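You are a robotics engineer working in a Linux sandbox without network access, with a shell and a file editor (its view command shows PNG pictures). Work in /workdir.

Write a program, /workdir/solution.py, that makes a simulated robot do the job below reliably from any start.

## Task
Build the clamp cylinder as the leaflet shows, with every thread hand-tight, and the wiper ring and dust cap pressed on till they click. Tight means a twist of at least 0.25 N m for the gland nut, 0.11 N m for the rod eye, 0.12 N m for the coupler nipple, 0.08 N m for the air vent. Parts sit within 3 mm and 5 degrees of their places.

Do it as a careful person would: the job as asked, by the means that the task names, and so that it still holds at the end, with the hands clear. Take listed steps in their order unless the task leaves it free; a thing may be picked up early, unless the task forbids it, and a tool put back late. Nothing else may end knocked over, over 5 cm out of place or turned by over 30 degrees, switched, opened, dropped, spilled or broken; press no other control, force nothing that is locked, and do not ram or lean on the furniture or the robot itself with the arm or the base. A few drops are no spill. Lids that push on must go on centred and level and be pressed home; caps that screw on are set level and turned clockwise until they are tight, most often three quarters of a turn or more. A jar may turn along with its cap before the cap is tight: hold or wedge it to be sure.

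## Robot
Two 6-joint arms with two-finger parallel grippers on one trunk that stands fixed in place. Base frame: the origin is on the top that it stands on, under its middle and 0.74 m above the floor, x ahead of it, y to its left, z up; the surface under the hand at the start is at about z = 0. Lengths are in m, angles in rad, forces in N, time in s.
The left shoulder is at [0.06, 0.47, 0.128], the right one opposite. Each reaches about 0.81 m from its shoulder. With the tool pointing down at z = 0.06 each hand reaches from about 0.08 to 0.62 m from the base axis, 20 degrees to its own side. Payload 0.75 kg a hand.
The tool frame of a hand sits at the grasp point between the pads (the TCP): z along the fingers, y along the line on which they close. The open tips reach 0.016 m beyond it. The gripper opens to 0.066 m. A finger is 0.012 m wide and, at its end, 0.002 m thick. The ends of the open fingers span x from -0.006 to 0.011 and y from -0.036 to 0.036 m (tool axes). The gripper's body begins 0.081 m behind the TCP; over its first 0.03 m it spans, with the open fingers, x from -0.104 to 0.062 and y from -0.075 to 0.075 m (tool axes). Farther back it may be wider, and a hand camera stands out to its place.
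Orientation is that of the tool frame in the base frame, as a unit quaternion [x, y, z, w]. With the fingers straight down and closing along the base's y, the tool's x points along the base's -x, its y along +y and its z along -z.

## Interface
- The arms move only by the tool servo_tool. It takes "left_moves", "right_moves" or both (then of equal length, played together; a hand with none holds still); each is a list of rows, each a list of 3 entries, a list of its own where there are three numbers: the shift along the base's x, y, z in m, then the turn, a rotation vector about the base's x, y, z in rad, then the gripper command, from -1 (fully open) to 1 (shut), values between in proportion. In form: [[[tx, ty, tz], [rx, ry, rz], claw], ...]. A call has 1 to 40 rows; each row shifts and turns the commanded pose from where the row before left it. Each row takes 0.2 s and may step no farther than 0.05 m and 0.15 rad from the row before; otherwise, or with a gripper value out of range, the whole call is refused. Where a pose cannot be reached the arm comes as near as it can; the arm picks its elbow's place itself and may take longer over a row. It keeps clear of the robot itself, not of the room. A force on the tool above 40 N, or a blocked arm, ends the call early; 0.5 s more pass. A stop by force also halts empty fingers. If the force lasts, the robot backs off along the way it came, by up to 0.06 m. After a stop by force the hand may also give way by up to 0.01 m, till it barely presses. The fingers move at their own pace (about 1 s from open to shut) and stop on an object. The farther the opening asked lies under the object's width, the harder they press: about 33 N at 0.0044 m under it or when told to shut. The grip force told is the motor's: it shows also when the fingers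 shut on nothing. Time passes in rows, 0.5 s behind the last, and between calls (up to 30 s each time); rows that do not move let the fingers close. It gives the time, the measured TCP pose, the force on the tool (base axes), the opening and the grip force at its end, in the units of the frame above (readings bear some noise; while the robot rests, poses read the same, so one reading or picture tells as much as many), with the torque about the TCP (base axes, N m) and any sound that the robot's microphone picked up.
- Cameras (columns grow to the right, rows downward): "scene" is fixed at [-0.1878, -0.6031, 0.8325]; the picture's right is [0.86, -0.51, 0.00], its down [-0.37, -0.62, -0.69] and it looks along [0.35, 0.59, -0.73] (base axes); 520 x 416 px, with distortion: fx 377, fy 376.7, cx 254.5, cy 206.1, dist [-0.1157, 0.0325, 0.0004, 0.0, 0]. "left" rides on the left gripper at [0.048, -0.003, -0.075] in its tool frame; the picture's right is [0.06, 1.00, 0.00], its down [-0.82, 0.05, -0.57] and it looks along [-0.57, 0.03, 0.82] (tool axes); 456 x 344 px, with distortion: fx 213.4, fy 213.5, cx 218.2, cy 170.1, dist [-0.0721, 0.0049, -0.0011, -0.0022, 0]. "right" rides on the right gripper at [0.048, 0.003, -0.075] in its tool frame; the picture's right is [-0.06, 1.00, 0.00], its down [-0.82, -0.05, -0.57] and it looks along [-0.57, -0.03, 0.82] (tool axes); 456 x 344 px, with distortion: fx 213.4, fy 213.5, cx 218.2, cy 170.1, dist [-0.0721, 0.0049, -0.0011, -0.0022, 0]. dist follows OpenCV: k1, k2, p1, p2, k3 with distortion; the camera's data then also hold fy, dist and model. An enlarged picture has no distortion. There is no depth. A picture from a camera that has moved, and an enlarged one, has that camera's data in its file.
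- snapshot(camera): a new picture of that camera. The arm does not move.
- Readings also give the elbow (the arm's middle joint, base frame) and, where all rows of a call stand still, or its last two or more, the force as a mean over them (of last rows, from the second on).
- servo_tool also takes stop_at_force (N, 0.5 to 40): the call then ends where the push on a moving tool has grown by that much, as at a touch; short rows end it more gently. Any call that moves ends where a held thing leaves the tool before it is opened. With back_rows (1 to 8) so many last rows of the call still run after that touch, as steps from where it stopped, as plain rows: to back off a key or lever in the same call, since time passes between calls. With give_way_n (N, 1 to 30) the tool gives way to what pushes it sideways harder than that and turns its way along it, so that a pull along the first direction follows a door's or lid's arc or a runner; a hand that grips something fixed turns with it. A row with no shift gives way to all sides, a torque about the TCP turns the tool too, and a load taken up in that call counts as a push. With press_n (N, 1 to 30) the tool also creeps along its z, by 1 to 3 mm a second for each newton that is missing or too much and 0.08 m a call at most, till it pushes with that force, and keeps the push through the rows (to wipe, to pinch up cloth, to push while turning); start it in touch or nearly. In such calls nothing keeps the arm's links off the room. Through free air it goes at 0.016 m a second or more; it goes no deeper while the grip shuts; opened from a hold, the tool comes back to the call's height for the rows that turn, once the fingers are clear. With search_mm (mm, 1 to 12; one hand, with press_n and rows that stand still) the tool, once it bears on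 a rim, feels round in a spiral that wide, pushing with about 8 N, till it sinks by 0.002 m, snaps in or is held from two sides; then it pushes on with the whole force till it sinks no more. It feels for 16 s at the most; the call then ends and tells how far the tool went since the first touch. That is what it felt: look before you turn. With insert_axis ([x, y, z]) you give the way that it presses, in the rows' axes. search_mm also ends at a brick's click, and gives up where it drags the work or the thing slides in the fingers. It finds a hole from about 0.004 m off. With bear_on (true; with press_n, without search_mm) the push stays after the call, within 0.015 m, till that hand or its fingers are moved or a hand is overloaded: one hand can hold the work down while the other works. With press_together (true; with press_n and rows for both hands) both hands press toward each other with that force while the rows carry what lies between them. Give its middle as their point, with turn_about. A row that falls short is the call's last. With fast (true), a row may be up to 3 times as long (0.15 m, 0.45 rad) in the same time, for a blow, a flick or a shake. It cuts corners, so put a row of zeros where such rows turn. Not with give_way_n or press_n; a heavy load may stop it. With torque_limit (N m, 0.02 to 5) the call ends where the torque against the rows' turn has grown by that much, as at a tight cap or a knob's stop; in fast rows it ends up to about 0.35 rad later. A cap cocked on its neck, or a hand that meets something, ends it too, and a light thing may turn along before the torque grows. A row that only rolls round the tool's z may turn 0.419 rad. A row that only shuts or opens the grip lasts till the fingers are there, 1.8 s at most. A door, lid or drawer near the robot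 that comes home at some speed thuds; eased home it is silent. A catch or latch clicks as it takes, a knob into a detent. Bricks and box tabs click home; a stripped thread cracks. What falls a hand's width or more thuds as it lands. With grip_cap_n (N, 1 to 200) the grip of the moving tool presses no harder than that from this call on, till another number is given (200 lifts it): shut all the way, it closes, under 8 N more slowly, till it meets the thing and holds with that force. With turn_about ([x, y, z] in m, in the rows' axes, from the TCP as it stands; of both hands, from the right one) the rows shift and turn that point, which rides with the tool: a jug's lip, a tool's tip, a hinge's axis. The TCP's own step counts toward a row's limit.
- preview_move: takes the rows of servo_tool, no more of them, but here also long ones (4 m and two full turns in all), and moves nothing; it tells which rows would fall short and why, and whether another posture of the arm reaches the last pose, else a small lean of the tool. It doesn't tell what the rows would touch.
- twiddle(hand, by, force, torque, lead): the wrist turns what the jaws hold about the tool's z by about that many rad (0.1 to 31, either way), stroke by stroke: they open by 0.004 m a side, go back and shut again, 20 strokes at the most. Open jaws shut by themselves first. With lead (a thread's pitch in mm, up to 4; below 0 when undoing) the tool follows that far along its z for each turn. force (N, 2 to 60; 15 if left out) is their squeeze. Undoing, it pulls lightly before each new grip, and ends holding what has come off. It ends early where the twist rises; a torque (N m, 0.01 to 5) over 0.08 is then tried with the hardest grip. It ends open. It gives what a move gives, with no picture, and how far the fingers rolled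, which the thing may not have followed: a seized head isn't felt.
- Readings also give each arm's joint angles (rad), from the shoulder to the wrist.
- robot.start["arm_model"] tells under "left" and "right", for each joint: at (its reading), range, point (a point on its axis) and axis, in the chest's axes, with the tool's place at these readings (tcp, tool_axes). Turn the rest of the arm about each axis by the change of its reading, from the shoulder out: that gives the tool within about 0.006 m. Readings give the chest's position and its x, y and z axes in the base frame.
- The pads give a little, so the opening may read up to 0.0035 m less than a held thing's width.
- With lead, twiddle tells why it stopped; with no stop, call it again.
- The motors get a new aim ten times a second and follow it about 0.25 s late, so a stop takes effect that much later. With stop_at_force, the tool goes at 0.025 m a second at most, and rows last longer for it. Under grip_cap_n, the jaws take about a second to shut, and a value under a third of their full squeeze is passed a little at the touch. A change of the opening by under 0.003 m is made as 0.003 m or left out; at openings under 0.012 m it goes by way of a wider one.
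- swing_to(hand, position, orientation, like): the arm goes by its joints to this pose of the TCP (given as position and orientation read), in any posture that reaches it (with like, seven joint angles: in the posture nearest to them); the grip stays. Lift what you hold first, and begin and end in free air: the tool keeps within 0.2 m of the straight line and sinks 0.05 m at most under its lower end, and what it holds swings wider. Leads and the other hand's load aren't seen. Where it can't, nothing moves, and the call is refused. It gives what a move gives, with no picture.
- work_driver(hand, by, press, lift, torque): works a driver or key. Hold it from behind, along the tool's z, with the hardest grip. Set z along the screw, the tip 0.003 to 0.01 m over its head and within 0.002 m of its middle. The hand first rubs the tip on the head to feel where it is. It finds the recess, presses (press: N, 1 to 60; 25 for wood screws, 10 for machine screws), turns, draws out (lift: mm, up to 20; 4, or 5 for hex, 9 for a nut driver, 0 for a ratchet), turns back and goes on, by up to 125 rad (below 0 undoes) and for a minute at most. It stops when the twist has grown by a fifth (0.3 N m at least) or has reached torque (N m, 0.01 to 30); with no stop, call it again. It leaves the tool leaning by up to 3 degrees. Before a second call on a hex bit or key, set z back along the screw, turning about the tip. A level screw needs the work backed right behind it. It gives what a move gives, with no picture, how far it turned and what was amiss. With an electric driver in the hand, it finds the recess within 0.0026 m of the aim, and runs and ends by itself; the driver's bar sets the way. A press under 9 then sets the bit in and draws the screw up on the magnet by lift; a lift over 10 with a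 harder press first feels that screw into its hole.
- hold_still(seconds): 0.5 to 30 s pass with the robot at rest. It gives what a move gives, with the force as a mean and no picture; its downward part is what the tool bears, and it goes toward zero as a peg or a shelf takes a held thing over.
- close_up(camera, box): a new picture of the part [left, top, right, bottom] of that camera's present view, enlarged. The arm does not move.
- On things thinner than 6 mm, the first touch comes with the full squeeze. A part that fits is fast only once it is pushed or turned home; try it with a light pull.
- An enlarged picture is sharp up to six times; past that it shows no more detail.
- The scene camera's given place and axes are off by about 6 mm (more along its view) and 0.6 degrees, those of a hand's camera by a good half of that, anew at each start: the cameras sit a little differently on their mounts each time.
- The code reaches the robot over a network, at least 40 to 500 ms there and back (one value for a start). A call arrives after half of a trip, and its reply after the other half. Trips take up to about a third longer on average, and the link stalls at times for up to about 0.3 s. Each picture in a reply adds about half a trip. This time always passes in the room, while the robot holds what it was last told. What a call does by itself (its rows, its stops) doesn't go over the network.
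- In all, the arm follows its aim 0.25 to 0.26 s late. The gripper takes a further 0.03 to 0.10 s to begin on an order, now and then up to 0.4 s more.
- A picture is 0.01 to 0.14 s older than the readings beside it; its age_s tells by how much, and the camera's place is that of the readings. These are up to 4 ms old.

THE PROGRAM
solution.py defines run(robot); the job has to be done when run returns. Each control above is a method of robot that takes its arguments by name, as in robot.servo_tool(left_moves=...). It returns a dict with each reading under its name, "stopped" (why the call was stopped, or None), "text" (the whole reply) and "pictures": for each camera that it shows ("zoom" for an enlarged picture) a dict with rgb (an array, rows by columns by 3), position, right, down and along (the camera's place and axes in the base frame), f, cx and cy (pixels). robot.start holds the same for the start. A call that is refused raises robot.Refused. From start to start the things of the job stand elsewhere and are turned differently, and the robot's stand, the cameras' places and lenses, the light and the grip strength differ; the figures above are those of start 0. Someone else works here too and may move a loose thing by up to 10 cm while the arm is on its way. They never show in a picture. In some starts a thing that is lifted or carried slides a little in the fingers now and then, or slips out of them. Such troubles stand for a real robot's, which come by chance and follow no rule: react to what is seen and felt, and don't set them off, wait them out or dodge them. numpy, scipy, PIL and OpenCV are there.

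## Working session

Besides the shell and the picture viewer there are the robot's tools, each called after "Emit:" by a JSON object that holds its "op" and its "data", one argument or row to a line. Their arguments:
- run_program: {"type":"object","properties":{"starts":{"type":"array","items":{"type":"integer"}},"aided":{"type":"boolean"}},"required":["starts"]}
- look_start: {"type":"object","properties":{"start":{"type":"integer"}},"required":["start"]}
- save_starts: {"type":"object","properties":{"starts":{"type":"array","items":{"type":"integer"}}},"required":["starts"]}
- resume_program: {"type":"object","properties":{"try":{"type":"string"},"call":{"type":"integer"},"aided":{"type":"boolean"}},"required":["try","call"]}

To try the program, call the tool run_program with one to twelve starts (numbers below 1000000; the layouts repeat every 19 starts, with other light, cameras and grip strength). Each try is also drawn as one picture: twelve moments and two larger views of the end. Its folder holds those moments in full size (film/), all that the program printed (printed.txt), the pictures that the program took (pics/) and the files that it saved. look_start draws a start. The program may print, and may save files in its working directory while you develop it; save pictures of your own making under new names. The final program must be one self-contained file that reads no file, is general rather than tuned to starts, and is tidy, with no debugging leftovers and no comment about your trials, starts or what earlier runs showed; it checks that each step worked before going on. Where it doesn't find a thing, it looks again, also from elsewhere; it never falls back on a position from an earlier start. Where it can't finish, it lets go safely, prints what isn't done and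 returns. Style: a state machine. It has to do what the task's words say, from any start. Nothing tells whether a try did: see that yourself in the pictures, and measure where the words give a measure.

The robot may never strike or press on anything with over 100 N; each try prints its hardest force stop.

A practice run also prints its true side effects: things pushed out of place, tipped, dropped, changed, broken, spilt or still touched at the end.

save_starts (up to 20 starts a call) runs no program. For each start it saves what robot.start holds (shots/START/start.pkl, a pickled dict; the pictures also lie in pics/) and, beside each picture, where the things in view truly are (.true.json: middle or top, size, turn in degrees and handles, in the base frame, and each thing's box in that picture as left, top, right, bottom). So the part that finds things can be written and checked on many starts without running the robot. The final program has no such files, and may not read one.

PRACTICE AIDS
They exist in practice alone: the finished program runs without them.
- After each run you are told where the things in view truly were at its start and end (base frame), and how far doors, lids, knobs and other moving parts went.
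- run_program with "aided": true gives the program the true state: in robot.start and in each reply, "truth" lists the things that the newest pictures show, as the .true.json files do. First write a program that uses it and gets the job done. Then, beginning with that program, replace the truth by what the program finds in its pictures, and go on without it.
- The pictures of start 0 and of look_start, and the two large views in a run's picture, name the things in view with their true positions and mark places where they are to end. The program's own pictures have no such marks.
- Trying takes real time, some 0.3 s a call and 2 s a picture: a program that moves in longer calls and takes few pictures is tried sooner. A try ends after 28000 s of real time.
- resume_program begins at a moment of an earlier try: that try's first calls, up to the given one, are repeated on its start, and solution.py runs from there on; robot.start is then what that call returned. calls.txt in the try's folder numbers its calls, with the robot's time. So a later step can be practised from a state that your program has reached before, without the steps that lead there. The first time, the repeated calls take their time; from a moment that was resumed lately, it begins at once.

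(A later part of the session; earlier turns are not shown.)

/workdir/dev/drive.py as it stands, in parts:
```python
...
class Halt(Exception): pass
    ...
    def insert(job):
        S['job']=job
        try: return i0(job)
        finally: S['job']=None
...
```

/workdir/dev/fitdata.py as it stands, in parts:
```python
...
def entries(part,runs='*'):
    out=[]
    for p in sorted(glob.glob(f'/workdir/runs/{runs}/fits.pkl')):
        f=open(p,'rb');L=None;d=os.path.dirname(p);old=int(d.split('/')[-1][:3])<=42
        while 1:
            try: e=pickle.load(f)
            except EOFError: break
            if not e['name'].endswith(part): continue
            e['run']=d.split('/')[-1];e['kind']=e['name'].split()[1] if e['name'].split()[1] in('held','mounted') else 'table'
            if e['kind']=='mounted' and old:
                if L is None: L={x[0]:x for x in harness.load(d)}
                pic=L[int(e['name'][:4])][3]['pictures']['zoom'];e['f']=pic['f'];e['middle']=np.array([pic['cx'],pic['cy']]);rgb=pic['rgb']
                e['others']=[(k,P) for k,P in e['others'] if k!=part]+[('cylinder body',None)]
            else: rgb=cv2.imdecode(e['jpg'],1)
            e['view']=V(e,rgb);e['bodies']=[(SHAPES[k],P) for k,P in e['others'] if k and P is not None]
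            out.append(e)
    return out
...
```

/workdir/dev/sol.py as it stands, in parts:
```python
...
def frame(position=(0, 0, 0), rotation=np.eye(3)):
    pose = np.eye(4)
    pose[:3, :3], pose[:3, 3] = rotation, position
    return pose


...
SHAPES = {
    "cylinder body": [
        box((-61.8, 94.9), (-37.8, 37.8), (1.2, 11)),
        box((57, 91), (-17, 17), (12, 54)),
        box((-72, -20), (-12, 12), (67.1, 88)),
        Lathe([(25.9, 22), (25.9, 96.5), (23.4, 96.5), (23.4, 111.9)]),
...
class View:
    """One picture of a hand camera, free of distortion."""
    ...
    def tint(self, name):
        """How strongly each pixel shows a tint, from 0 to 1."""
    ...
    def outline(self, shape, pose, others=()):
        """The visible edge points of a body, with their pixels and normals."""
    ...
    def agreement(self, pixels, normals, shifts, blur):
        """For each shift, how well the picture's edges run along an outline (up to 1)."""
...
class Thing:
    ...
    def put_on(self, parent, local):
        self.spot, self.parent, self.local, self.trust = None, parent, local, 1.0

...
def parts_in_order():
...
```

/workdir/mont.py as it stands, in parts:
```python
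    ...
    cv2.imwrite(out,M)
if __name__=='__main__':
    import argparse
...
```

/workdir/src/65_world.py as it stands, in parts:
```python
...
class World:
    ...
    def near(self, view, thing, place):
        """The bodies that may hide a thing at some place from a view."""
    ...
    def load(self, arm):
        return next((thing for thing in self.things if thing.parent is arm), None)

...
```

```bash
cd /workdir; cat src/50_view.py src/60_things.py
```

```text
# ---------------------------------------------------------------- pictures

# Colours as log(red / green) and log(blue / green), less those of the table.
TINTS = {"grey": (-0.38, 0.11), "green": (-0.7, -0.25), "blue": (-0.55, 0.6), "red": (0.5, 0.03),
         "brass": (-0.1, -0.42), "wood": (-0.19, -0.16)}


class View:
    """One picture of a hand camera, free of distortion."""

    def __init__(self, picture, arm):
        rgb = np.asarray(picture["rgb"])
        self.f, self.middle = picture["f"], np.array([picture["cx"], picture["cy"]])
        self.size = np.array(rgb.shape[1::-1])
        if "dist" in picture:
            lens = np.array([[self.f, 0, self.middle[0]], [0, picture["fy"], self.middle[1]], Z])
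            ideal = np.array([[self.f, 0, self.middle[0]], [0, self.f, self.middle[1]], Z])
            rgb = cv2.undistort(rgb, lens, np.array(picture["dist"], float), None, ideal)
        self.rgb = rgb
        self.tones = cv2.GaussianBlur(np.sqrt(rgb.astype(np.float32) / 255), (0, 0), 0.8)
        self.arm, self.q, self.gap = arm, arm.q_of(picture), arm.gap
        self.slopes, self.tints = {}, {}
        logs = np.log(cv2.GaussianBlur(rgb.astype(np.float32), (0, 0), 0.8) + 4)
        colour = logs[..., ::2] - logs[..., 1:2]
        reddish = (abs(colour - [0.5, -0.17]) < 0.24).all(-1) & (rgb[..., 0] > 70)
        if "dist" in picture and reddish.mean() > 0.08:
            arm.table_colour = np.median(colour[reddish], axis=0)
        self.colour = (colour - arm.table_colour).astype(np.float32)

    @property
    def tool(self):
        return self.arm.tool_at(self.q)

    @property
    def pose(self):
        return self.tool @ self.arm.mount

    def fingers(self):
        tool = self.tool
        return [(shape, tool @ pose) for shape, pose in fingers(self.gap)]

    def project(self, points):
        seen = carry(inverse(self.pose), points)
        return seen[..., :2] / np.maximum(seen[..., 2:], 2 * MM) * self.f + self.middle

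    def rays(self, pixels):
        slopes = (np.asarray(pixels, float) - self.middle) / self.f
        return np.concatenate([slopes, np.ones_like(slopes[..., :1])], -1) @ self.pose[:3, :3].T

    def on_level(self, pixels, height):
        """Where the rays through some pixels meet a level plane."""
        rays, eye = self.rays(pixels), self.pose[:3, 3]
        return eye + rays * (height - eye[2]) / np.minimum(rays[..., 2:], -1e-3)

    def pixel_size(self, point):
        return carry(inverse(self.pose), point)[2] / self.f

    def contains(self, pixels, margin=4):
        return ((pixels > margin) & (pixels < self.size - 1 - margin)).all(-1)

    def tint(self, name):
        """How strongly each pixel shows a tint, from 0 to 1."""
        if name not in self.tints:
            if name == "table":
                strength = np.clip(2 - norm(self.colour, axis=-1) / 0.1, 0, 1)
            else:
                pure = np.array(TINTS[name])
                along = self.colour @ pure / (pure @ pure)
                aside = abs(self.colour @ [-pure[1], pure[0]]) / (pure @ pure)
                strength = np.clip((along - 0.3) / 0.45, 0, 1) \
                    * np.clip((0.65 - aside / np.maximum(along, 0.3)) / 0.25, 0, 1)
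            self.tints[name] = strength.astype(np.float32)
        return self.tints[name]

    def cover(self, bodies):
        """The mask of the pixels that the bodies cover."""
        mask = np.zeros(self.size[::-1], np.uint8)
        to_camera = inverse(self.pose)
        for shape, pose in bodies:
            for solid in shape:
                points = carry(pose, solid.points)
                points = points[carry(to_camera, points)[:, 2] > 5 * MM]
                if len(points) > 2 and not solid.cut:
                    corners = self.project(points).clip(-2e4, 2e4).round().astype(np.int32)
                    cv2.fillConvexPoly(mask, cv2.convexHull(corners), 1)
        return mask

    def outline(self, shape, pose, others=()):
        """The visible edge points of a body, with their pixels and normals."""
        eye = self.pose[:3, 3]
        spacing = max(1.2 * MM, 6 * self.pixel_size(pose[:3, 3]))
        edges = [solid.edges(carry(inverse(pose), eye), spacing) for solid in shape]
        points, directions = map(np.vstack, zip(*edges))
        points, directions = carry(pose, points), directions @ pose[:3, :3].T
        pixels = self.project(points)
        tangents = self.project(points + directions * 0.1 * MM) - pixels
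        shown = self.contains(pixels)
        shown[shown] = ~hidden(points[shown], eye, [(shape, pose), *self.fingers(), *others])
        return points[shown], pixels[shown], unit(tangents[shown] @ [[0, 1], [-1, 0]])

    def find_edges(self, pixels, normals, reach):
        """The offset of the best edge along each normal, and its weight."""
        half = int(np.ceil(2 * reach)) + 3
        offsets = np.arange(-half, half + 1) * 0.5
        profiles = 0
        for aside in (-1.5, 0, 1.5):
            probes = ((pixels + aside * normals @ [[0, 1], [-1, 0]])[:, None]
                      + normals[:, None] * offsets[:, None]).astype(np.float32)
            profiles = profiles + cv2.remap(self.tones, probes, None, cv2.INTER_LINEAR,
                                            borderMode=cv2.BORDER_REPLICATE) / 3
        slope = norm(profiles[:, 2:] - profiles[:, :-2], axis=2)
        before, here, after = slope[:, :-2], slope[:, 1:-1], slope[:, 2:]
        offsets = offsets[2:-2]
        merit = ((here >= after) & (here > before)) * np.minimum(here, 0.06) \
            * np.exp(-0.5 * (offsets / (0.6 * reach)) ** 2)
        best = np.arange(len(pixels)), merit.argmax(1)
        bow = np.minimum(before[best] - 2 * here[best] + after[best], -1e-9)
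        weights = np.clip((here[best] - 0.008) / 0.03, 0, 1) * (merit[best] > 0)
        shifts = np.clip(0.25 * (before[best] - after[best]) / bow, -0.5, 0.5)
        return offsets[best[1]] + shifts, weights

    def agreement(self, pixels, normals, shifts, blur):
        """For each shift, how well the picture's edges run along an outline (up to 1)."""
        if blur not in self.slopes:
            tones = cv2.GaussianBlur(self.tones, (0, 0), blur) if blur else self.tones
            dx, dy = (cv2.Sobel(tones, cv2.CV_32F, *d) * np.hypot(1, blur) / 8 for d in ((1, 0), (0, 1)))
            self.slopes[blur] = np.dstack([(dx * dx).sum(2), (dx * dy).sum(2), (dy * dy).sum(2)])
        probes = (shifts[:, None] + pixels).astype(np.float32)
        xx, xy, yy = np.moveaxis(cv2.remap(self.slopes[blur], probes, None, cv2.INTER_LINEAR), -1, 0)
        u, v = normals.T
        across = np.maximum(xx * u * u + 2 * xy * u * v + yy * v * v, 0)
        energy = xx + yy + 1e-9
        return ((2 * (across / energy) ** 2 - 0.75) / 1.25 * energy / (energy + 0.012 ** 2)).mean(1)

    def filling(self, tint, body, others, shifts):
        """For each shift, how well a tint fills a body's silhouette and ends there (up to 1)."""
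        inside, blocked = self.cover([body]), self.cover([*self.fingers(), *others])
        width = max(2.5, 0.14 * np.sqrt(inside.sum()))
        around = cv2.distanceTransform(1 - inside, cv2.DIST_L2, 3)
        means = []
        for mask in (inside > 0, (around > 1) & (around < 1 + width)):
            pixels = np.argwhere(mask & (blocked == 0))[:, ::-1]
            if len(pixels) < 10:
                return np.zeros(len(shifts))
            pixels = pixels[np.linspace(0, len(pixels) - 1, 199).astype(int)]
            probes = (shifts[:, None] + pixels).astype(np.float32)
            means.append(cv2.remap(self.tint(tint), probes, None, cv2.INTER_NEAREST).mean(1))
        return means[0] - means[1]


class Fit:
    """A body's pose, drawn onto the edges in a view.

    The spread tells how far the pose may be from the first guess: shifts along
    and turns about the given axes.
    """

    def __init__(self, view, shape, guess, spread, others=(), axes=np.eye(3), reach=2 * MM):
        self.view, self.pose, self.score, self.count = view, guess, 0.0, 0
        scale = max(min(view.pixel_size(carry(guess, solid.centre)) for solid in shape), 0.02 * MM)
        prior = np.kron(np.eye(2), axes.T) / np.array(spread)[:, None]
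        fine = max(1.5, 0.4 * MM / scale)
        for reach in np.geomspace(max(reach / scale, 2 * fine), fine, 5):
            points, pixels, normals = view.outline(shape, self.pose, others)
            if len(points) < 12:
                self.score = 0.0
                return
            offsets, weights = view.find_edges(pixels, normals, reach)
            jacobian = self.jacobian(points, normals)
            step, drift = np.zeros(6), prior @ difference(self.pose, guess)
            for _ in range(4):
                misses = jacobian @ step - offsets
                trust = weights / (1 + (4 * misses / reach) ** 2) / (0.8 * reach) ** 2
                self.hessian = jacobian.T @ (jacobian * trust[:, None])
                self.gradient = jacobian.T @ (trust * misses)
                change = np.linalg.solve(self.hessian + prior.T @ prior,
                                         -self.gradient - prior.T @ (drift + prior @ step))
                step += change
            self.gradient += self.hessian @ change
            self.pose = nudged(self.pose, step)
        _, pixels, normals = view.outline(shape, self.pose, others)
        self.count = len(pixels)
        if self.count:
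            self.score = view.agreement(pixels, normals, np.zeros((1, 2)), 0)[0]

    def jacobian(self, points, normals):
        """How a nudge of the pose moves the edge points along their normals."""
        camera = self.view.pose
        seen = carry(inverse(camera), points)
        pulls = np.c_[normals, -(normals * seen[:, :2]).sum(1) / seen[:, 2]]
        pulls = pulls * self.view.f / seen[:, 2:] @ camera[:3, :3].T
        return np.c_[pulls, np.cross(points - self.pose[:3, 3], pulls)]
# ---------------------------------------------------------------- things and their recognition

SURE = 0.85     # the quality of a fit that leaves no doubt


class Thing:
    """A thing of the job.  It is at a spot, on a parent (thing or arm), or lost.

    It can rest on the table at each of its tilts, in degrees and the likeliest first;
    at a tilt below 0 it lies on its edge.  Once lost, a slender thing may also lean on something.
    """

    def __init__(self, name, tint, tilts=(0,), turned=False, clarity=0.78):
        self.name, self.tint, self.shape = name, tint, SHAPES[name]
        self.clarity = np.resize(clarity, 2)    # how well it usually shows, standing and lying
        self.twists = [np.eye(4)]               # turns about its axis that are easily mistaken
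        self.points = skin(self.shape, 4 * MM)
        low, high = self.points.min(0), self.points.max(0)
        self.centre, self.size = (low + high) / 2, high - low
        self.slender = bool(self.size[2] > 3 * self.size[0])
        self.tilts, self.turned = np.radians(tilts), turned
        self.spot = self.parent = self.local = None
        self.last_seen, self.trust = None, 0.0

    def __str__(self):
        return self.name

    @property
    def pose(self):
        if self.parent is not None:
            return None if self.parent.pose is None else self.parent.pose @ self.local
        return self.spot.pose if self.spot else None

    @property
    def middle(self):
        return carry(self.pose, self.centre)

    @property
    def body(self):
        return self.shape, self.pose

    @property
    def may_lean(self):
        return self.slender and self.last_seen is not None

    def put_at(self, pose):
        self.spot, self.parent = Spot(pose), None

    def put_on(self, parent, local):
        self.spot, self.parent, self.local, self.trust = None, parent, local, 1.0

    def lose(self):
        self.last_seen, self.trust = self.middle, 0.0
        self.spot = self.parent = None

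    def resting(self, middle, yaw, tilt):
        """Its pose on the table with its middle over a point."""
        rotation = rot(Z * yaw) @ rot(X * abs(tilt)) @ rot(Z * PI / 2 * (tilt < 0))
        position = middle - rotation @ self.centre
        position[2] = -(self.points @ rotation[2]).min() if tilt else 0
        return frame(position, rotation)

    def leans(self, pose):
        return self.may_lean and 0.13 < angle_between(pose[:3, 2], Z) < 1.57

    def off_prop(self, pose, others):
        """If it leans, how far its upper half is from just touching the nearest of some bodies."""
        upper = self.points[self.points[:, 2] > self.centre[2]]
        return abs(clearance(carry(pose, upper), others)) if self.leans(pose) else 0.0

    def ways_to_rest(self, view, pixel):
        """The resting poses that show its middle at a pixel, or a point nearer its foot if it is slender."""
        shares, tilts = [1] + [0.15] * self.slender, self.tilts[:1 if self.last_seen is None else None]
        if self.may_lean:
            shares, tilts = shares + [0.55], np.r_[tilts, np.radians([18, 32, 46, 62, 80])]
        for share, tilt in itertools.product(shares, tilts):
            alike = self.turned and abs(np.sin(tilt)) < 0.1
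            for yaw in [0] if alike else np.arange(20) * PI / 10:
                pose = self.resting(np.zeros(3), yaw, tilt)
                point = carry(pose, share * self.centre)
                yield frame(view.on_level(pixel, point[2]) - point) @ pose

    def levelled(self, pose):
        """The resting pose nearest to a measured one."""
        tilt = angle_between(pose[:3, 2], Z)
        tilt = tilt if self.leans(pose) else self.tilts[np.argmin(abs(abs(self.tilts) - tilt))]
        yaw = heading(pose[:3, 2]) + PI / 2 if abs(np.sin(tilt)) > 0.1 else heading(pose[:3, 0])
        return self.resting(carry(pose, self.centre), yaw, tilt)


class Part(Thing):
    """A thing to be mounted, with heights in mm.

    The pads hold it at its waist, and the finger tips reach deeper by depth.
    Its foot goes down over the port, past the rims, to where it enters; from
    there it falls, is pushed, or is screwed to its seat.  Where a pinch is too
    weak for the push, the finger tips press on it from above, tips apart.
    """

    def __init__(self, name, tint, tilts, waist, depth, width, rims, entry, seat, port=(0, 0),
                 flats=0, clarity=0.78, squeeze=200, push=0, clicks=False, torque=0, pitch=0, tips=0):
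        super().__init__(name, tint, tilts, not flats, clarity)
        self.waist, self.depth, self.width = waist * MM, depth * MM, width * MM
        self.rims, self.entry, self.seat = np.array(rims) * MM, entry * MM, seat * MM
        self.port = np.r_[port[:2], 0] * MM
        self.flats, self.squeeze = flats, squeeze
        self.push, self.clicks, self.torque, self.pitch = push, clicks, torque, pitch * MM
        self.tips, self.sinks = tips * MM, entry - seat > 20
        self.play = (15 if self.sinks else 4 if push and not torque else 2.5) * MM
        self.twists += [spin(PI / 6)] * (flats == 6)

    def between_pads(self, local):
        """From where to where it reaches across the jaws, given its pose in the tool frame."""
        points = carry(local, self.points)
        points = points[abs(points[:, 0]) < max(14 * MM, abs(points[:, 0]).min() + 8 * MM)]
        across = points[points[:, 2] < max(TIP + 2 * MM, points[:, 2].min() + MM), 1]
        return across.min(), across.max()


def parts_in_order():
    return [
        Part("air vent", "brass", (90, 0, 180), 14, 2.5, 17, [88], 84, 79.7, VENT_PORT,
             flats=6, clarity=0.66, torque=0.08, pitch=0.8),
        Part("coupler nipple", "grey", (90, 102.6, 0, 180), 15.5, 3, 22, [54], 48, 43.2, NIPPLE_PORT,
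             flats=6, clarity=0.58, torque=0.12, pitch=1.3),
        Part("dust cap", "red", (0, 180, 90), 12, 5, 23, [84], 70, 65, NIPPLE_PORT,
             clicks=True, tips=11.5),
        Part("piston rod", "grey", (0, 95), 96, 6, 18, [112], 25, 24.5, clarity=0.63),
        Part("stop tube", "grey", (0, 90), 15, 6, 26, [183.5, 166], 104, 44.5),
        Part("return spring", "green", (0, 90), 26, 6, 35.4, [183.5, 112], 95, 44.5,
             clarity=(0.78, 0.55), squeeze=15),
        Part("guide bush", "brass", (0, 180, 77), 18, 5, 46, [183.5, 166, 112], 103, 98),
        Part("rod seal", "blue", (0, 90), 4, 2, 30, [183.5, 166], 122, 120, push=10, tips=22),
        Part("gland nut", "grey", (0, 180, 90), 14, 6, 58, [183.5, 137, 120, 112], 105.5, 99.4,
             torque=0.25, pitch=1.5),
        Part("wiper ring", "grey", (0, 180, 90), 6, 2.5, 35, [183.5, 159], 135, 131,
             clicks=True, tips=23.5),
        Part("rod eye", "grey", (97, 0, -82), 35, 9, 16, [183.5], 175.5, 170.3,
             flats=2, clarity=0.66, push=20, torque=0.11, pitch=1.25)]


def square(half, steps):
    return grid(*[np.linspace(-half, half, 2 * steps + 1)] * 2)


def match(view, thing, guesses, reach, spread, others, expected=()):
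    """The best fit of a thing at any expected pose or up to reach pixels from any guess.

    Its quality, about 1 for a true fit, joins the evidence of colour and edges.
    """
    def slide(pose, half, steps, edges):
        shifts = square(half, steps)
        merit = view.filling(thing.tint, (thing.shape, pose), others, shifts)
        if edges:
            _, pixels, normals = view.outline(thing.shape, pose, others)
            if len(pixels):
                merit = merit + view.agreement(pixels, normals, shifts, round(half / steps))
        middle = carry(pose, thing.centre)
        moved = view.on_level(view.project(middle) + shifts[merit.argmax()], middle[2])
        return merit.max(), frame(moved - middle) @ pose

    def propped(pose, half):
        """Swings a leaning thing about the line of sight and toward it, until it meets edges and a prop."""
        ray = unit(pose[:3, 3] - view.pose[:3, 3])
        for toward, sway in ((0, 0.25), (1, 0.6), (0, 0.12), (1, 0.12)):
            axis = unit(np.cross(ray, pose[:3, 2])) if toward else ray
            swung = [slide(thing.levelled(nudged(pose, np.r_[0, 0, 0, axis * angle])), half, 6, True)
                     for angle in np.linspace(-sway, sway, 13)]
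            pose = max(swung, key=lambda f: f[0] - 12 * thing.off_prop(f[1], others))[1]
        return pose

    found = sorted((slide(pose, reach, 8, thing.may_lean) for pose in guesses), key=lambda f: -f[0])
    best = None
    for pose in [*expected] + [pose for merit, pose in found[:4] if merit > max(0.15, found[0][0] - 0.2)]:
        half = max(reach / 5, 3 * MM / view.pixel_size(carry(pose, thing.centre)))
        pose = propped(pose, half) if thing.leans(pose) else slide(pose, half, 6, True)[1]
        loose = np.maximum(spread, np.array([0, 0, 3 * MM, 0.04, 0.04, 0]) * thing.leans(pose))
        fit = Fit(view, thing.shape, pose, loose, others, reach=max(2 * MM, thing.size.max() / 25))
        filling = view.filling(thing.tint, (thing.shape, fit.pose), others, np.zeros((1, 2)))[0]
        fit.quality = np.sqrt(max(filling, 0) * max(fit.score, 0)) / thing.clarity[int(abs(pose[2, 2]) < 0.9)]
        fit.quality -= 10 * max(0, thing.off_prop(fit.pose, others) - 3 * MM)
        if best is None or fit.quality > best.quality:
            best = fit
    return best


def best_fit(view, shape, guesses, spread, others, axes=np.eye(3), enough=0.65):
    """The best fit from the guesses, which come with the likeliest first; ever less is enough."""
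    fits = []
    for guess in guesses:
        fits.append(Fit(view, shape, guess, spread, others, axes, 3 * MM))
        best = max(fits, key=lambda fit: fit.score + 0.06 * (fit is fits[0]))
        if best.score > enough:
            break
        enough = max(0.4, enough - 0.015)
    return best


def blobs(mask):
    """The pixels of each patch of a mask, the largest first."""
    count, labels = cv2.connectedComponents(mask.astype(np.uint8))
    sizes = np.bincount(labels.ravel())
    return [np.argwhere(labels == i)[:, ::-1]
            for i in sorted(range(1, count), key=lambda i: -sizes[i]) if sizes[i] > 20]


def grown(mask, pixels):
    return cv2.dilate(mask.astype(np.uint8), np.ones((2 * pixels + 1,) * 2, np.uint8)) > 0
```

```bash
cd /workdir/dev; cat t57.py; echo ------; cat t56.py; echo ------; cat drive.py; echo -----; cat wrapper_fumble_low.py; echo ----; cat fsum.py; echo; cat ed.py
```

```text
import sys,pickle,glob;sys.path.insert(0,'/workdir/dev')
from drive import *
R={}
for run in ('061_start2001','061_start2003','061_start2005','061_start2008','061_start2010'):
    L={e[0]:e for e in load('/workdir/runs/'+run)}
    for nm in 'cap tube spring bush seal nut ring eye'.split():
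        k,job,_=pickle.load(open(sorted(glob.glob(f'/workdir/runs/{run}/ck_*choose_{nm}.pkl'))[0],'rb'));w=job.world;p=job.todo[0]
        v=View(L[k][3]['pictures']['zoom'],job.arm);w.close_up=lambda *a:v
        p.put_on(w.base,frame(p.port+Z*p.entry));S=[];b0=best_fit
        def b(*a): f=b0(*a);S.append(round(float(f.score),2));return f
        sol.best_fit=b;w.measure_mounted(job.arm,p);R.setdefault(nm,[]).append(S)
for k in R: print(k,R[k])
------
import sys,pickle,glob;sys.path.insert(0,'/workdir/dev')
from drive import *
ims=[]
for run,items in (('069_start2018',[('seal',604),('ring',975),('ring',1045)]),('069_start2020',[('nipple',None)])):
    L={e[0]:e for e in load('/workdir/runs/'+run)}
    for nm,k in items:
        if k is None: k=int([l for l in open(f'/workdir/runs/{run}/dbg.txt') if 'MOUNTED coupler nipple False' in l][0].split()[0])
        ck=[f for f in sorted(glob.glob(f'/workdir/runs/{run}/ck_*choose_{nm}.pkl')) if int(f.split('ck_')[1][:4])>=k][0]
        n,job,_=pickle.load(open(ck,'rb'));w=job.world;p=job.todo[0]
        for j in range(k-8,k+1): w.link.last.update(L[j][3])
        v=View(L[k][3]['pictures']['zoom'],job.arm);w.close_up=lambda *a:v
        for p in [p]+job.todo[1:3]*(nm=='seal'):
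            p.put_on(w.base,frame(p.port+Z*p.entry));S=[];b0=best_fit
            def b(*a): f=b0(*a);S.append(round(float(f.score),2));return f
            sol.best_fit=b;r=w.measure_mounted(job.arm,p)
            print(k,p,r,S,mm(p.local[:3,3]),mm(p.local[:3,2]))
            im=v.rgb[:,:,::-1].copy()
            for u in v.outline(p.shape,p.pose)[1]: cv2.circle(im,tuple(u.astype(int)),1,(0,255,0),-1)
            if p is job.todo[0]: ims.append(im)
            p.lose()
cv2.imwrite('/tmp/a.png',cv2.resize(np.hstack(ims),None,fx=.7,fy=.7))
------
"""dev wrapper: logs, checkpoints"""
import sol,pickle,glob,traceback,time
from sol import *
from harness import *
import harness
STATES='survey choose pick set_down insert fasten press screw regrip let_go check recover stop align tamp stop_over put_back approach'.split()
class Halt(Exception): pass
CFG={'stop':None}
def instrument():
    spy(sol)
    F0=sol.Fit
    for nm in('measure_held','measure_mounted'):
        def mk(nm,m0):
            def m(w,arm,part,*a,**k):
                fits=[]
                class F(F0):
                    def __init__(s,view,shape,guess,spread,others=(),*a,**k): F0.__init__(s,view,shape,guess,spread,others,*a,**k);s.o=others;fits.append(s)
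                sol.Fit=F;old=part.local
                try: r=m0(w,arm,part,*a,**k)
                finally: sol.Fit=F0
                n=w.link.robot.n
                log('  ',n,nm[8:].upper(),part,bool(r>.25),'e',sorted([round(float(f.score),2) for f in fits])[::-1][:4],'n',[f.count for f in fits][:2],mm(part.local[:3,3]),'axis',mm(part.local[:3,2]),'change',mm(difference(part.local,old)),'of',len(fits))
                if fits: shot(fits[-1].view,[part.body],f"{n:04d} {nm[8:]} {part}",fits[-1].o)
                return r
            return m
        setattr(sol.World,nm,mk(nm,getattr(sol.World,nm)))
    for nm in STATES:
        if not hasattr(sol.Job,nm): continue
        def mk(nm,m0):
            def m(job):
                w=job.world;p=job.todo[0] if job.todo and nm=="choose" else job.part
                log(f"== {nm} {p} call {w.link.robot.n} t{w.link.last['time']:.0f}",'' if p is None or p.pose is None else f'{mm(p.pose[:3,3])} tilt {np.degrees(angle_between(p.pose[:3,2],Z)):.1f}')
                if nm in('choose','approach','fasten','stop_over') or CFG.get('all'):
                    r=w.link.robot;w.link.robot=None;pickle.dump((r.n,job,nm),open(f"ck_{r.n:04d}_{nm}_{p.name.split()[-1] if p else ''}.pkl",'wb'));w.link.robot=r
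                if CFG['stop'] and CFG['stop'](job,nm): raise Halt
                t=time.process_time()
                try: r=m0(job)
                except Trouble as e: log('!! TROUBLE',nm,e);raise
                if nm=='choose' and job.grasp and job.todo: g=job.grasp;log(f'   plan {g.arm.side} yaw {g.yaw:.2f} lean {g.lean} turn {g.turn:.1f} ease {g.ease:.2f} gap {mm(g.gap)} mounts {job.mounts} cpu {time.process_time()-t:.1f}')
                return r
            m.__name__=nm
            return m
        setattr(sol.Job,nm,mk(nm,getattr(sol.Job,nm)))
    s0=sol.Arm.settle
    def st(a,G,*x,**k):
        n=a.link.robot.n;m=difference(a.tool,G);r=s0(a,G,*x,**k);log('     settled',r,mm(m),'->',mm(difference(a.tool,G)),'in',a.link.robot.n-n);return r
    sol.Arm.settle=st
    l0=sol.Job.lower
    def lo(j,h,*a,**k):
        r=l0(j,h,*a,**k);b=j.world.base;log('     lower to',mm(h),r,mm((inverse(b.pose)@j.part.pose)[:3,3]-j.part.port));return r
    sol.Job.lower=lo
def undo_test():
    t0=sol.Job.tighten;done=set()
    def t(j,options):
        r=t0(j,options);a=j.arm
        if r and j.part.name not in done:
            done.add(j.part.name);q0=a.q[5];T=[]
            while a.q[5]>q0-.16 and len(T)<30:
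                a.roll(-.0125,.1,**options);T.append(f'{a.twist:.2f}@{(a.q[5]-q0)*1e3:.0f}')
            log('UNDO',j.part,' '.join(T));a.roll(.08,.05,**options);r=t0(j,options)
        return r
    sol.Job.tighten=t
def job_for(robot,ck=None):
    if ck is None: return Job(Logged(robot)),None
    run,n=ck.split('/')
    n,job,nm=pickle.load(open(sorted(glob.glob(f'/workdir/runs/{run}*/ck_{int(n):04d}*.pkl'))[0],'rb'))
    w=job.world;w.link.robot=Logged(robot);w.link.robot.n=n;w.link.last.update(robot.start)
    for p,new in zip(w.things,[Thing('cylinder body','grey'),Thing('fitting holder','wood')]+parts_in_order()):
        p.__dict__.update({k:v for k,v in new.__dict__.items() if k not in('spot','parent','local','last_seen','trust')})
    for k,v in dict(levels=[],efforts=0,gap=0.).items(): job.__dict__.setdefault(k,v)
    for t in w.things: t.shape=SHAPES[t.name]
    upgrade(job)
    return job,getattr(job,nm)
def drive(robot,ck=None,stop=None,then=None,pre=None):
    instrument();CFG['stop']=stop
    job,state=job_for(robot,ck)
    if pre: state=pre(job) or state
    if state: job.state=state
    try: job.run()
    except Halt:
        CFG['stop']=None
        if then: then(job)
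    return job
def fumble(robot,p=.5,only=None,most=3,skip=True):
    """stress test: let go of the load part-way through carries"""
    rng=np.random.default_rng(int(abs(robot.start['left_position'][0]*1e4+robot.start['right_ft_force'][0]*77+robot.start['pictures']['left']['f']*1e3)))
    g0=sol.World.go;f0=sol.Arm.follow;S={'w':None,'n':{}}
    def go(w,arm,goal):
        S['w']=w
        try: return g0(w,arm,goal)
        finally: S['w']=None
    def follow(arm,path,**o):
        w=S['w'];part=w and w.load(arm)
        if part and len(path)>6 and S['n'].get(part.name,0)<most and (only is None or part.name in only) and rng.random()<p*len(path)/20:
            S['n'][part.name]=S['n'].get(part.name,0)+1
            k=int(rng.integers(0,min(len(path)-3,34)));c0=arm.link.call;wide=float(np.clip(1-2*(arm.gap+12*MM)/OPEN,-1,1))
            def call(control,**a):
                for row in a[arm.side+'_moves'][k:]: row[2]=wide
                return c0(control,**a)
            at=carry(arm.tool_at(path[k])@part.local,part.centre)
            log('FUMBLE',part,'row',k,'of',len(path),mm(at),'rel',mm(carry(inverse(w.base.pose),at)))
            arm.link.call=call
            try: f0(arm,path[:k+4],**o)
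            finally: del arm.link.call
            arm.set_gap(0);S['job'].efforts=0;return 'fumbled'
        return f0(arm,path,**o)
    sol.World.go=go;sol.Arm.follow=follow
    c0=sol.Job.choose;s0=sol.Job.stop
    def choose(job): S['job']=job;return c0(job)
    def stop(job):
        r=s0(job)
        if skip and job.todo:
            p=job.todo.pop(0);log('SKIPPED',p);print('SKIPPED',p);job.efforts=0
            if p.pose is None: p.put_at(frame([0,0,-1]))
            if p.name in('piston rod','gland nut'): job.todo.clear()
            if p.name=='coupler nipple': job.todo.pop(0)
            return job.choose
    sol.Job.choose=choose;sol.Job.stop=stop
def upgrade(job):
    w=job.world
    if isinstance(w.leaflet,np.ndarray): w.leaflet=[(SHAPES['leaflet'],w.leaflet)]
    if 'part' not in job.__dict__ and job.todo: job.part=job.todo[0]
    job.planner.__dict__.setdefault('carried',[])
    if job.grasp: job.grasp.__dict__.setdefault('off',0.)
def fumble_low(robot):
    """stress test: let go of the load while it is being lowered past the first rim"""
    rng=np.random.default_rng(int(abs(robot.start['left_position'][0]*1e4+robot.start['pictures']['left']['f']*1e3)))
    fumble(robot,0);S={'job':None,'at':{}};i0=sol.Job.insert;l0=sol.Arm.line
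    def insert(job):
        S['job']=job
        try: return i0(job)
        finally: S['job']=None
    def line(arm,*a,**k):
        r=l0(arm,*a,**k);j=S['job']
        if j and not r:
            p=j.part;at=S['at'].setdefault(p.name,p.rims[0]+6*MM-rng.random()*min(40*MM,p.rims[0]-p.entry+4*MM))
            if j.height<at:
                S['at'][p.name]=-1;told=rng.random()<.7
                arm.set_gap(min(arm.gap+8*MM,OPEN));arm.lift(min(max(0,p.size[2]-p.waist+p.depth+2*MM),8*MM));arm.set_gap(0)
                log('FUMBLE',p,'row 0 rel',mm([j.height,arm.gap]),told);return 'fumbled' if told else None
        return r
    sol.Job.insert=insert;sol.Arm.line=line
-----
import sys; sys.path.insert(0,'/workdir/dev')
from drive import *
def run(robot): fumble_low(robot);drive(robot)
----
import sys,glob,re
for d in sorted(glob.glob(f'/workdir/runs/{sys.argv[1]}*')):
    L=open(d+'/dbg.txt').read().split('\n');print(d[14:])
    for i,l in enumerate(L):
        if l.startswith('FUMBLE'):
            nm=l[7:l.index(' row')];nx=[m for m in L[i:] if m.startswith('== pick '+nm)]
            tr=[m for m in L[i+1:] if m.startswith('!! TROUBLE') and nm in m]
            print('  ',nm,'rel',re.sub(r'\.\d| +(?= )','',l.split('rel')[1]),'-> picks',[m.split('tilt ')[1] for m in nx],'troubles',len(tr),'SKIPPED' if 'SKIPPED '+nm in L else '')

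import os
def sub(f,a,b,n=1):
    f=[os.path.join('/workdir/src',x) for x in os.listdir('/workdir/src') if x.startswith(str(f))][0]
    s=open(f).read();assert s.count(a)>=1,(f,a);open(f,'w').write(s.replace(a,b,n))
def span(f,a,b,new):
    """replace from a up to (not including) b"""
    f=[os.path.join('/workdir/src',x) for x in os.listdir('/workdir/src') if x.startswith(str(f))][0]
    s=open(f).read();i=s.index(a);j=s.index(b,i+1) if b else len(s);open(f,'w').write(s[:i]+new+s[j:])
```

```bash
cd /workdir; cat src/20_solids.py src/30_shapes.py; cd dev; cat harness.py; time python3 t57.py
```

```text
# ---------------------------------------------------------------- solids

def along_line(a, b, spacing):
    """Evenly spread points on a line, and its direction at each."""
    count = int(round(norm(b - a) / spacing))
    share = (np.arange(count)[:, None] + 0.5) / max(count, 1)
    return a + share * (b - a), np.tile(unit(b - a), (count, 1))


class Lathe:
    """A turned solid, or a bore if cut; the profile lists (radius, height) in mm."""

    def __init__(self, profile, at=(0, 0, 0), turn=(0, 0, 0), cut=False):
        self.profile = np.array(profile, float) * MM
        self.pose = frame(np.array(at) * MM, rot(turn))
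        self.local = inverse(self.pose)
        self.cut = cut
        low, high = self.profile[0, 1], self.profile[-1, 1]
        self.centre = carry(self.pose, Z * (low + high) / 2)
        self.radius = np.hypot(self.profile[:, 0].max(), (high - low) / 2)
        self.points = self.skin(4 * MM)

    def gap(self, points):
        """Roughly the distance to the surface, negative inside."""
        x, y, z = np.moveaxis(carry(self.local, points), -1, 0)
        radii, heights = self.profile.T
        beyond = np.maximum(heights[0] - z, z - heights[-1])
        return np.maximum(np.hypot(x, y) - np.interp(z, heights, radii), beyond)

    def edges(self, eye, spacing):
        """Points and directions of its rims, and of its outline from the eye."""
        found = []
        slopes = np.arctan2(*np.diff(self.profile, axis=0).T)
        for radius, height in self.profile[np.r_[True, abs(np.diff(slopes)) > 0.4, True]]:
            count = max(12, int(2 * PI * radius / spacing))
            a = np.arange(count) * 2 * PI / count
            ring = np.c_[np.cos(a), np.sin(a), 0 * a]
            found.append((radius * ring + Z * height, np.cross(Z, ring)))
        eye = carry(self.local, eye)
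        for (r0, z0), (r1, z1) in zip(self.profile, self.profile[1:]):
            if self.cut or z1 - z0 < spacing:
                continue
            level = r0 + (r1 - r0) / (z1 - z0) * (eye[2] - z0)
            if abs(level) >= norm(eye[:2]):
                continue
            for a in heading(eye) + np.arccos(level / norm(eye[:2])) * np.array([-1, 1]):
                out = np.array([np.cos(a), np.sin(a), 0])
                found.append(along_line(r0 * out + Z * z0, r1 * out + Z * z1, spacing))
        points, directions = map(np.vstack, zip(*found))
        return carry(self.pose, points), directions @ self.pose[:3, :3].T

    def skin(self, spacing):
        """Points all over its surface."""
        radii, heights = self.profile.T
        levels = np.r_[heights, np.arange(heights[0], heights[-1], 2 * spacing)[1:]]
        radii = np.r_[radii, np.interp(levels[len(radii):], heights, radii)]
        count = 4 * int(np.clip(PI * radii.max() / spacing / 2, 3, 6))
        angles = np.arange(count) * 2 * PI / count
        rings = [np.c_[r * np.cos(angles), r * np.sin(angles), np.full(count, z)]
                 for r, z in zip(radii, levels)]
        return carry(self.pose, np.vstack(rings))


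class Block:
    """The convex solid around some corners, given in mm."""

    cut = False

    def __init__(self, corners):
        self.corners = np.array(corners, float) * MM
        hull = ConvexHull(self.corners)
        self.planes = np.unique(hull.equations.round(6), axis=0)
        self.lines = [
            self.corners[np.intersect1d(hull.simplices[i], hull.simplices[j])]
            for i, around in enumerate(hull.neighbors) for j in around
            if i < j and hull.equations[i, :3] @ hull.equations[j, :3] < 0.98]
        self.centre = self.corners.mean(0)
        self.radius = norm(self.corners - self.centre, axis=1).max()
        self.points = self.skin(4 * MM)

    def gap(self, points):
        return (points @ self.planes[:, :3].T + self.planes[:, 3]).max(-1)

    def edges(self, eye, spacing):
        return tuple(map(np.vstack, zip(*(along_line(a, b, spacing) for a, b in self.lines))))

    def skin(self, spacing):
        return np.vstack([self.corners, self.edges(None, spacing)[0]])


def box(xs, ys, zs):
    return Block(grid(xs, ys, zs))


def prism(sides, across, zs):
    """A regular prism with a pair of flats facing along y."""
    angles = PI / 2 + (np.arange(sides) + 0.5) * 2 * PI / sides
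    radius = across / 2 / np.cos(PI / sides)
    return Block([(radius * np.cos(a), radius * np.sin(a), z) for a in angles for z in zs])


def bore(radius, low, high, at=(0, 0, 0), turn=(0, 0, 0)):
    return Lathe([(radius, low), (radius, high)], at, turn, cut=True)


def within(shape, points):
    """Which points lie inside a shape, which is a list of solids."""
    inside = np.zeros(points.shape[:-1], bool)
    for solid in sorted(shape, key=lambda solid: solid.cut):
        near = ((points - solid.centre) ** 2).sum(-1) < (solid.radius + MM) ** 2
        if near.any():
            gap = solid.gap(points[near])
            if solid.cut:
                inside[near] &= gap > 0.1 * MM
            else:
                inside[near] |= gap < -0.1 * MM
    return inside


SIGHT_STEPS = np.cumsum(np.linspace(0.4, 5, 90)) * MM


def hidden(points, eye, bodies):
    """Which points the bodies, pairs of shape and pose, hide from the eye."""
    rays, lengths = unit(eye - points), norm(eye - points, axis=1)
    blocked = np.zeros(len(points), bool)
    for shape, pose in bodies:
        centres = carry(pose, [solid.centre for solid in shape])[:, None] - points
        radii = np.array([solid.radius for solid in shape])[:, None]
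        ahead = np.clip((centres * rays).sum(-1), 0, lengths)
        near = norm(centres - ahead[..., None] * rays, axis=-1) < radii
        which = np.flatnonzero(near.any(0) & ~blocked)
        if len(which):
            first = np.where(near, np.maximum(ahead - radii, 0), np.inf).min(0)[which]
            steps = np.minimum(first[:, None] + SIGHT_STEPS, lengths[which, None])
            probes = points[which, None] + rays[which, None] * steps[..., None]
            blocked[which] = within(shape, carry(inverse(pose), probes)).any(1)
    return blocked


def clearance(points, bodies, enough=0.03):
    """The least gap between the points and the bodies, up to enough."""
    least, low, high = enough, points.min(0), points.max(0)
    for shape, pose in bodies:
        centres = carry(pose, [solid.centre for solid in shape])
        for solid, off in zip(shape, norm(np.maximum(np.maximum(low - centres, centres - high), 0), axis=1)):
            if not solid.cut and off < solid.radius + least:
                least = min(least, solid.gap(carry(inverse(pose), points)).min())
    return least


def gaps(points, bodies):
    """The gap between each point and the nearest of the bodies."""
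    return np.min([solid.gap(carry(inverse(pose), points))
                   for shape, pose in bodies for solid in shape if not solid.cut], axis=0)
# ---------------------------------------------------------------- the things, in mm

VENT_PORT, NIPPLE_PORT = (-60, 0, 88), (74, 0, 54)
BARREL_TOP = 112 * MM
VENT_HOLE, NIPPLE_HOLE = (28, 0, 20), (-28, 0, 20)

SHAPES = {
    "cylinder body": [
        box((-61.8, 94.9), (-37.8, 37.8), (1.2, 11)),
        box((57, 91), (-17, 17), (12, 54)),
        box((-72, -20), (-12, 12), (67.1, 88)),
        Lathe([(25.9, 22), (25.9, 96.5), (23.4, 96.5), (23.4, 111.9)]),
        bore(20.8, 24.5, 111.9), bore(5.9, -12, 0, VENT_PORT), bore(7.5, -12, 0, NIPPLE_PORT),
        *(bore(5.4, 1, 12, (x, y, 0)) for x in (-50, 82) for y in (-27, 27))],
    "fitting holder": [
        box((-55, 55), (-26, 26), (0, 20)),
        bore(5.6, -15, 0, VENT_HOLE), bore(7.2, -15, 0, NIPPLE_HOLE)],
    "air vent": [
        Lathe([(3.5, 0), (4.8, 1.5), (4.8, 9)]), prism(6, 17, (9.3, 18.7)),
        Lathe([(7, 19), (5.5, 30)])],
    "coupler nipple": [
        Lathe([(5, 0), (6.5, 1.5), (6.5, 10)]), prism(6, 22, (10.5, 20.7)),
        Lathe([(7.4, 21), (7.4, 28.3)]), Lathe([(6.3, 28.3), (6.3, 31.3)]),
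        Lathe([(7.4, 31.3), (7.4, 36.8), (6.8, 38.4), (5.5, 40)]), bore(3, 39.5, 40)],
    "dust cap": [Lathe([(11.5, 0), (11.5, 21), (10, 22.6)]), bore(8, 0, 19)],
    "piston rod": [
        Lathe([(19.5, 0.5), (19.5, 18)]),
        Lathe([(9, 18), (9, 142.6), (6, 145), (6, 157), (4, 159)])],
    "stop tube": [Lathe([(13, 0.5), (13, 29.5)]), bore(9.5, 0.5, 29.5)],
    "return spring": [Lathe([(17.7, 1), (17.7, 52)]), bore(14.3, 1, 52)],
    "guide bush": [Lathe([(19.6, 0.5), (19.6, 14), (23, 14), (23, 21.6)]), bore(9.55, 0.5, 21.6)],
    "rod seal": [Lathe([(15, 0), (15, 8)]), bore(9.5, 0, 8)],
    "gland nut": [
        Lathe([(29, 0), (29, 28.4), (27, 32.9), (12.2, 32.9), (12.2, 39)]),
        bore(9.6, 29, 39), bore(24, 0, 29)],
    "wiper ring": [
        Lathe([(17.6, 0.3), (17.6, 10.1), (9.7, 11.8)]), bore(14, 0.3, 8), bore(9.55, 8, 11.8)],
    "rod eye": [
        Lathe([(12, 0), (12, 14.4), (8, 20)]), bore(6.5, 0, 13),
        Lathe([(15.4, -8), (16.9, -6.5), (16.9, 6.5), (15.4, 8)], (0, 0, 35), X * PI / 2),
        bore(7.6, -8, 8, (0, 0, 35), X * PI / 2)],
    "leaflet": [Block([(side * x, y, z) for side in (-1, 1)
                       for x, y, z in ((212, -96, 0), (212, 96, 0), (224, 96, 267), (224, 90, 267))])],
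}

TRUNK = [
    Lathe([(51, 0), (51, 55), (42, 55), (42, 90)]),
    Lathe([(24, 0), (24, 700)], (20, 0, 30), -Y * 0.31)]
ARM_FOOT = [Lathe([(105, 0), (105, 11)]), Lathe([(67, 0), (67, 85)]), Lathe([(45, 85), (45, 160)]),
            box((-195, 0), (-50, 50), (0, 65))]
KEEP_OUT = [Lathe([(96, 0), (109, 40), (100, 80), (94, 120), (80, 160), (70, 195)])]
WALLS = ([box((600, 800), (-800, 800), (0, 700)), box((-400, 800), (645, 800), (0, 700)),
          box((-400, 800), (-800, -645), (0, 700))], np.eye(4))

FINGERS = [[Block([(x, side * y, z) for xs, ys, z in (
    ((-2.7, 8.6), (0, 2.2), 15.8), ((-18, 22), (2, 24), -44),
    ((-21, 25), (4, 24), -62), ((-16, 20), (5, 26), -81)) for x in xs for y in ys])]
    for side in (-1, 1)]
PALM = [
    box((-35, 35), (-75, 75), (-115, -81)),
    box((-118, -30), (-28, 28), (-150, -83)),
    box((30, 62), (-10, 10), (-115, -68)),
    box((-32, 32), (-32, 32), (-225, -115))]


def skin(shape, spacing):
    return np.vstack([solid.skin(spacing) for solid in shape if not solid.cut])


FINGER_SKINS = [skin(finger, 5 * MM) for finger in FINGERS]
PALM_SKIN = np.vstack([skin(PALM, 12 * MM), grid(range(-28, 29, 8), range(-68, 69, 8), [-81]) * MM,
                       grid(range(-110, -35, 8), range(-20, 21, 8), [-83]) * MM])
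LINK = [Lathe([(38, 0), (38, 305)])]


def fingers(gap):
    """Both fingers as bodies in the tool frame."""
    return [(finger, frame(Y * side * gap / 2)) for finger, side in zip(FINGERS, (-1, 1))]


def hand_skin(gap):
    return np.vstack([PALM_SKIN, FINGER_SKINS[0] - Y * gap / 2, FINGER_SKINS[1] + Y * gap / 2])
"""dev only: logs calls and pictures"""
import pickle,numpy as np,cv2,time
np.set_printoptions(precision=4,suppress=True,linewidth=200)
class Logged:
    def __init__(s,robot):
        s._r=robot;s.start=robot.start;s.Refused=robot.Refused;s.f=open('log.pkl','wb');s.n=0;s.put('start',{},robot.start)
    def put(s,name,a,r):
        r=dict(r)
        if r.get('pictures'):
            r['pictures']={k:dict(p,rgb=cv2.imencode('.png',np.asarray(p['rgb']))[1]) for k,p in r['pictures'].items()}
        pickle.dump((s.n,name,a,r),s.f);s.f.flush()
    def __getattr__(s,name):
        def f(**a):
            r=getattr(s._r,name)(**a);s.n+=1;s.put(name,a,r);return r
        return f
def load(d):
    f=open(d+'/log.pkl','rb');out=[]
    while 1:
        try: e=pickle.load(f)
        except EOFError: return out
        for p in (e[3].get('pictures') or {}).values(): p['rgb']=cv2.imdecode(p['rgb'],1)
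        out.append(e)
def spy_match(sol):
    m0=sol.match
    def m(view,thing,guesses,*a):
        f=m0(view,thing,guesses,*a)
        if view.f>220: print('   zoom',view.arm.link.robot.n,thing.name,'-' if f is None else f'q{f.quality:.2f} e{f.score:.2f} n{f.count} {sol.carry(f.pose,thing.centre).round(3)}')
        return f
    sol.match=m
def save(w,name,extra=None):
    r=w.link.robot;w.link.robot=None;pickle.dump((r.n,w,extra),open(f'ck_{name}_{r.n}.pkl','wb'));w.link.robot=r
def restore(robot,path):
    import glob
    n,w,extra=pickle.load(open(glob.glob('/workdir/runs/'+path+'*.pkl')[0],'rb'));w.link.robot=Logged(robot);w.link.robot.n=n;w.link.last.update(robot.start);return w
_log=None
def log(*a):
    global _log
    if _log is None: _log=open('dbg.txt','a')
    print(*a,file=_log,flush=True)
def _nm(sh):
    import sol
    for k,v in sol.SHAPES.items():
        if len(v)==len(sh) and all(abs(a.centre-b.centre).max()<2e-3 and abs(a.radius-b.radius)<2e-3 for a,b in zip(v,sh)): return k
def mm(x): return (np.asarray(x)*1e3).round(1)
def shot(view,bodies,name,others=(),sc=1):
    with open('fits.pkl','ab') as f: pickle.dump(dict(name=name,jpg=cv2.imencode('.jpg',view.rgb,[1,97])[1],f=view.f,middle=view.middle,tool=view.tool,cam=view.pose,gap=view.gap,table=view.arm.table_colour,pose=bodies[0][1],others=[(_nm(sh),P) for sh,P in others]),f)
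    im=cv2.resize(view.rgb[:,:,::-1].copy(),None,fx=sc,fy=sc)
    for sh,P in bodies:
        for u in view.outline(sh,P,others)[1]: cv2.circle(im,tuple(np.round(((u+.5)*sc-.5)*16).astype(int)),16,(0,255,0),-1,cv2.LINE_AA,4)
    cv2.putText(im,name,(4,14),0,.5,(255,255,0),1);cv2.imwrite(f'v_{name.replace(" ","_")}.png',im)
def spy(sol,draw=True):
    m0=sol.match
    def m(view,thing,guesses,reach,spread,others,*a,**k):
        guesses=list(guesses);f=m0(view,thing,guesses,reach,spread,others,*a,**k)
        if view.f>220:
            n=view.arm.link.robot.n
            log('   zoom',n,thing.name,'-' if f is None else f'q{f.quality:.2f} e{f.score:.2f} n{f.count} {mm(sol.carry(f.pose,thing.centre))}',mm(sol.difference(f.pose,guesses[0])) if f and len(guesses)==1 else '')
            if draw and len(guesses)==1: shot(view,[(thing.shape,f.pose if f else guesses[0])],f'{n:04d} {thing.name}',others)
        return f
    sol.match=m
    c0=sol.Link.call
    def c(s,control,**a):
        r=c0(s,control,**a)
        if control not in('snapshot','close_up'):
            side=a.get('hand') or ('left' if 'left_moves' in a else 'right')
            log('  ',s.robot.n,f"t{r['time']:.0f}",control[:5],side[0],len(a.get(side+'_moves',[])),{k:v for k,v in a.items() if 'moves' not in k and k!='hand'} or '',mm(r[side+'_position']),'F',' '.join(f'{x:.0f}' for x in r[side+'_ft_force']),'Tz',r[side+'_ft_torque'][2],'roll',r[side+'_joint angles'][6],'gap',round(r[side+'_finger_gap']*1e3,1),round(r[side+'_grip_force']),r['stopped'] or '',' '.join(l for l in r['text'].split('\n') if not l.startswith(('time','left','right','chest','pictures','stopped','stops')) or 'out of reach' in l)[:300],{k:v for k,v in r.items() if not k.startswith(('left','right','chest','stopped')) and k not in('time','text','pictures','truth','stops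 so far','heard')} or '')
        return r
    sol.Link.call=c
cap [[0.09, 0.05, 0.2], [0.03, -0.02, 0.06], [0.09, 0.08, 0.12], [0.08, 0.09, 0.25], [0.14, 0.05, 0.18]]
tube [[0.19, 0.36, 0.25], [0.18, 0.53], [0.19, 0.41, 0.41], [0.12, 0.44, 0.45], [0.12, 0.43, 0.46]]
spring [[0.24, 0.09, 0.36], [0.29, 0.1, 0.23], [0.31], [0.37], [0.39]]
bush [[0.71], [0.63], [0.44], [0.49], [0.68]]
seal [[0.09, 0.12, 0.05], [0.19, 0.11, 0.09], [0.16, 0.16, 0.15], [0.2, 0.19, 0.24], [0.25, 0.17, 0.15]]
nut [[0.11, 0.09, 0.32], [0.08, 0.17, 0.26], [0.16, 0.15, 0.24], [0.11, 0.09, 0.15], [0.13, 0.15, 0.26]]
ring [[0.3, 0.21, 0.22], [0.29, 0.08, 0.13], [0.27, 0.11, 0.12], [0.26, 0.1, 0.3], [0.31, 0.13, 0.13]]
eye [[0.04, -0.0, 0.16], [0.2, 0.21, 0.33], [0.1, 0.14, 0.2], [0.01, 0.09, 0.15], [0.19, 0.23, 0.27]]
real	2m38.611s
user	3m31.299s
sys	0m0.278s
```

```bash
cd /workdir/dev; cat > t58.py <<'E'
import sys,pickle,glob;sys.path.insert(0,'/workdir/dev')
from drive import *
class V(View):
    def __init__(s,r):
        class A: 
            table_colour=r['table'];gap=r['gap']
            def q_of(s,p): return None
        View.__init__(s,dict(rgb=cv2.imdecode(r['jpg'],1),f=r['f'],cx=r['middle'][0],cy=r['middle'][1]),A());s.r=r
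    tool=property(lambda s:s.r['tool']);pose=property(lambda s:s.r['cam'])
P={p.name:p for p in parts_in_order()}
def tinge(v,p,pose,others):
    px=v.outline(p.shape,pose,others)[1].astype(int)
    return (round(float(v.tint(p.tint)[px[:,1],px[:,0]].mean()),2) if len(px) else None,len(px))
if __name__=='__main__':
  R={}
  for d in sorted(glob.glob('/workdir/runs/06[18]_*')):
    f=open(d+'/fits.pkl','rb');seen={}
    while 1:
        try: r=pickle.load(f)
        except EOFError: break
        if ' mounted ' in r['name']: seen[r['name'][13:]]=r
    for nm,r in seen.items():
        v=V(r);o=[(SHAPES[n],Q) for n,Q in r['others'] if n]
        _,px,nn=v.outline(P[nm].shape,r['pose'],o)
        R.setdefault(nm,[]).append(tinge(v,P[nm],r['pose'],o)+(round(float(v.agreement(px,nn,np.zeros((1,2)),0)[0]),2) if len(px) else 0,))
  for k in R: print(k,sorted(x[0] or 0 for x in R[k]),'\n    e',sorted(x[2] for x in R[k]))
  R={}
  for run in ('061_start2001','061_start2003','061_start2005','061_start2008','061_start2010'):
    L={e[0]:e for e in load('/workdir/runs/'+run)}
    for nm in 'cap tube spring bush seal'.split():
        k,job,_=pickle.load(open(sorted(glob.glob(f'/workdir/runs/{run}/ck_*choose_{nm}.pkl'))[0],'rb'));w=job.world;p=job.todo[0]
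        v=View(L[k][3]['pictures']['zoom'],job.arm)
        p.put_on(w.base,frame(p.port+Z*p.seat));R.setdefault(nm,[]).append(tinge(v,p,p.pose,w.near(v,p,p.middle)))
  for k in R: print('absent',k,R[k])
E
time python3 t58.py
```

```text
Traceback (most recent call last):
  File "/workdir/dev/t58.py", line 17, in <module>
    f=open(d+'/fits.pkl','rb');seen={}
FileNotFoundError: [Errno 2] No such file or directory: '/workdir/runs/068_start2011/fits.pkl'

real	0m4.570s
user	0m6.400s
sys	0m0.171s
```

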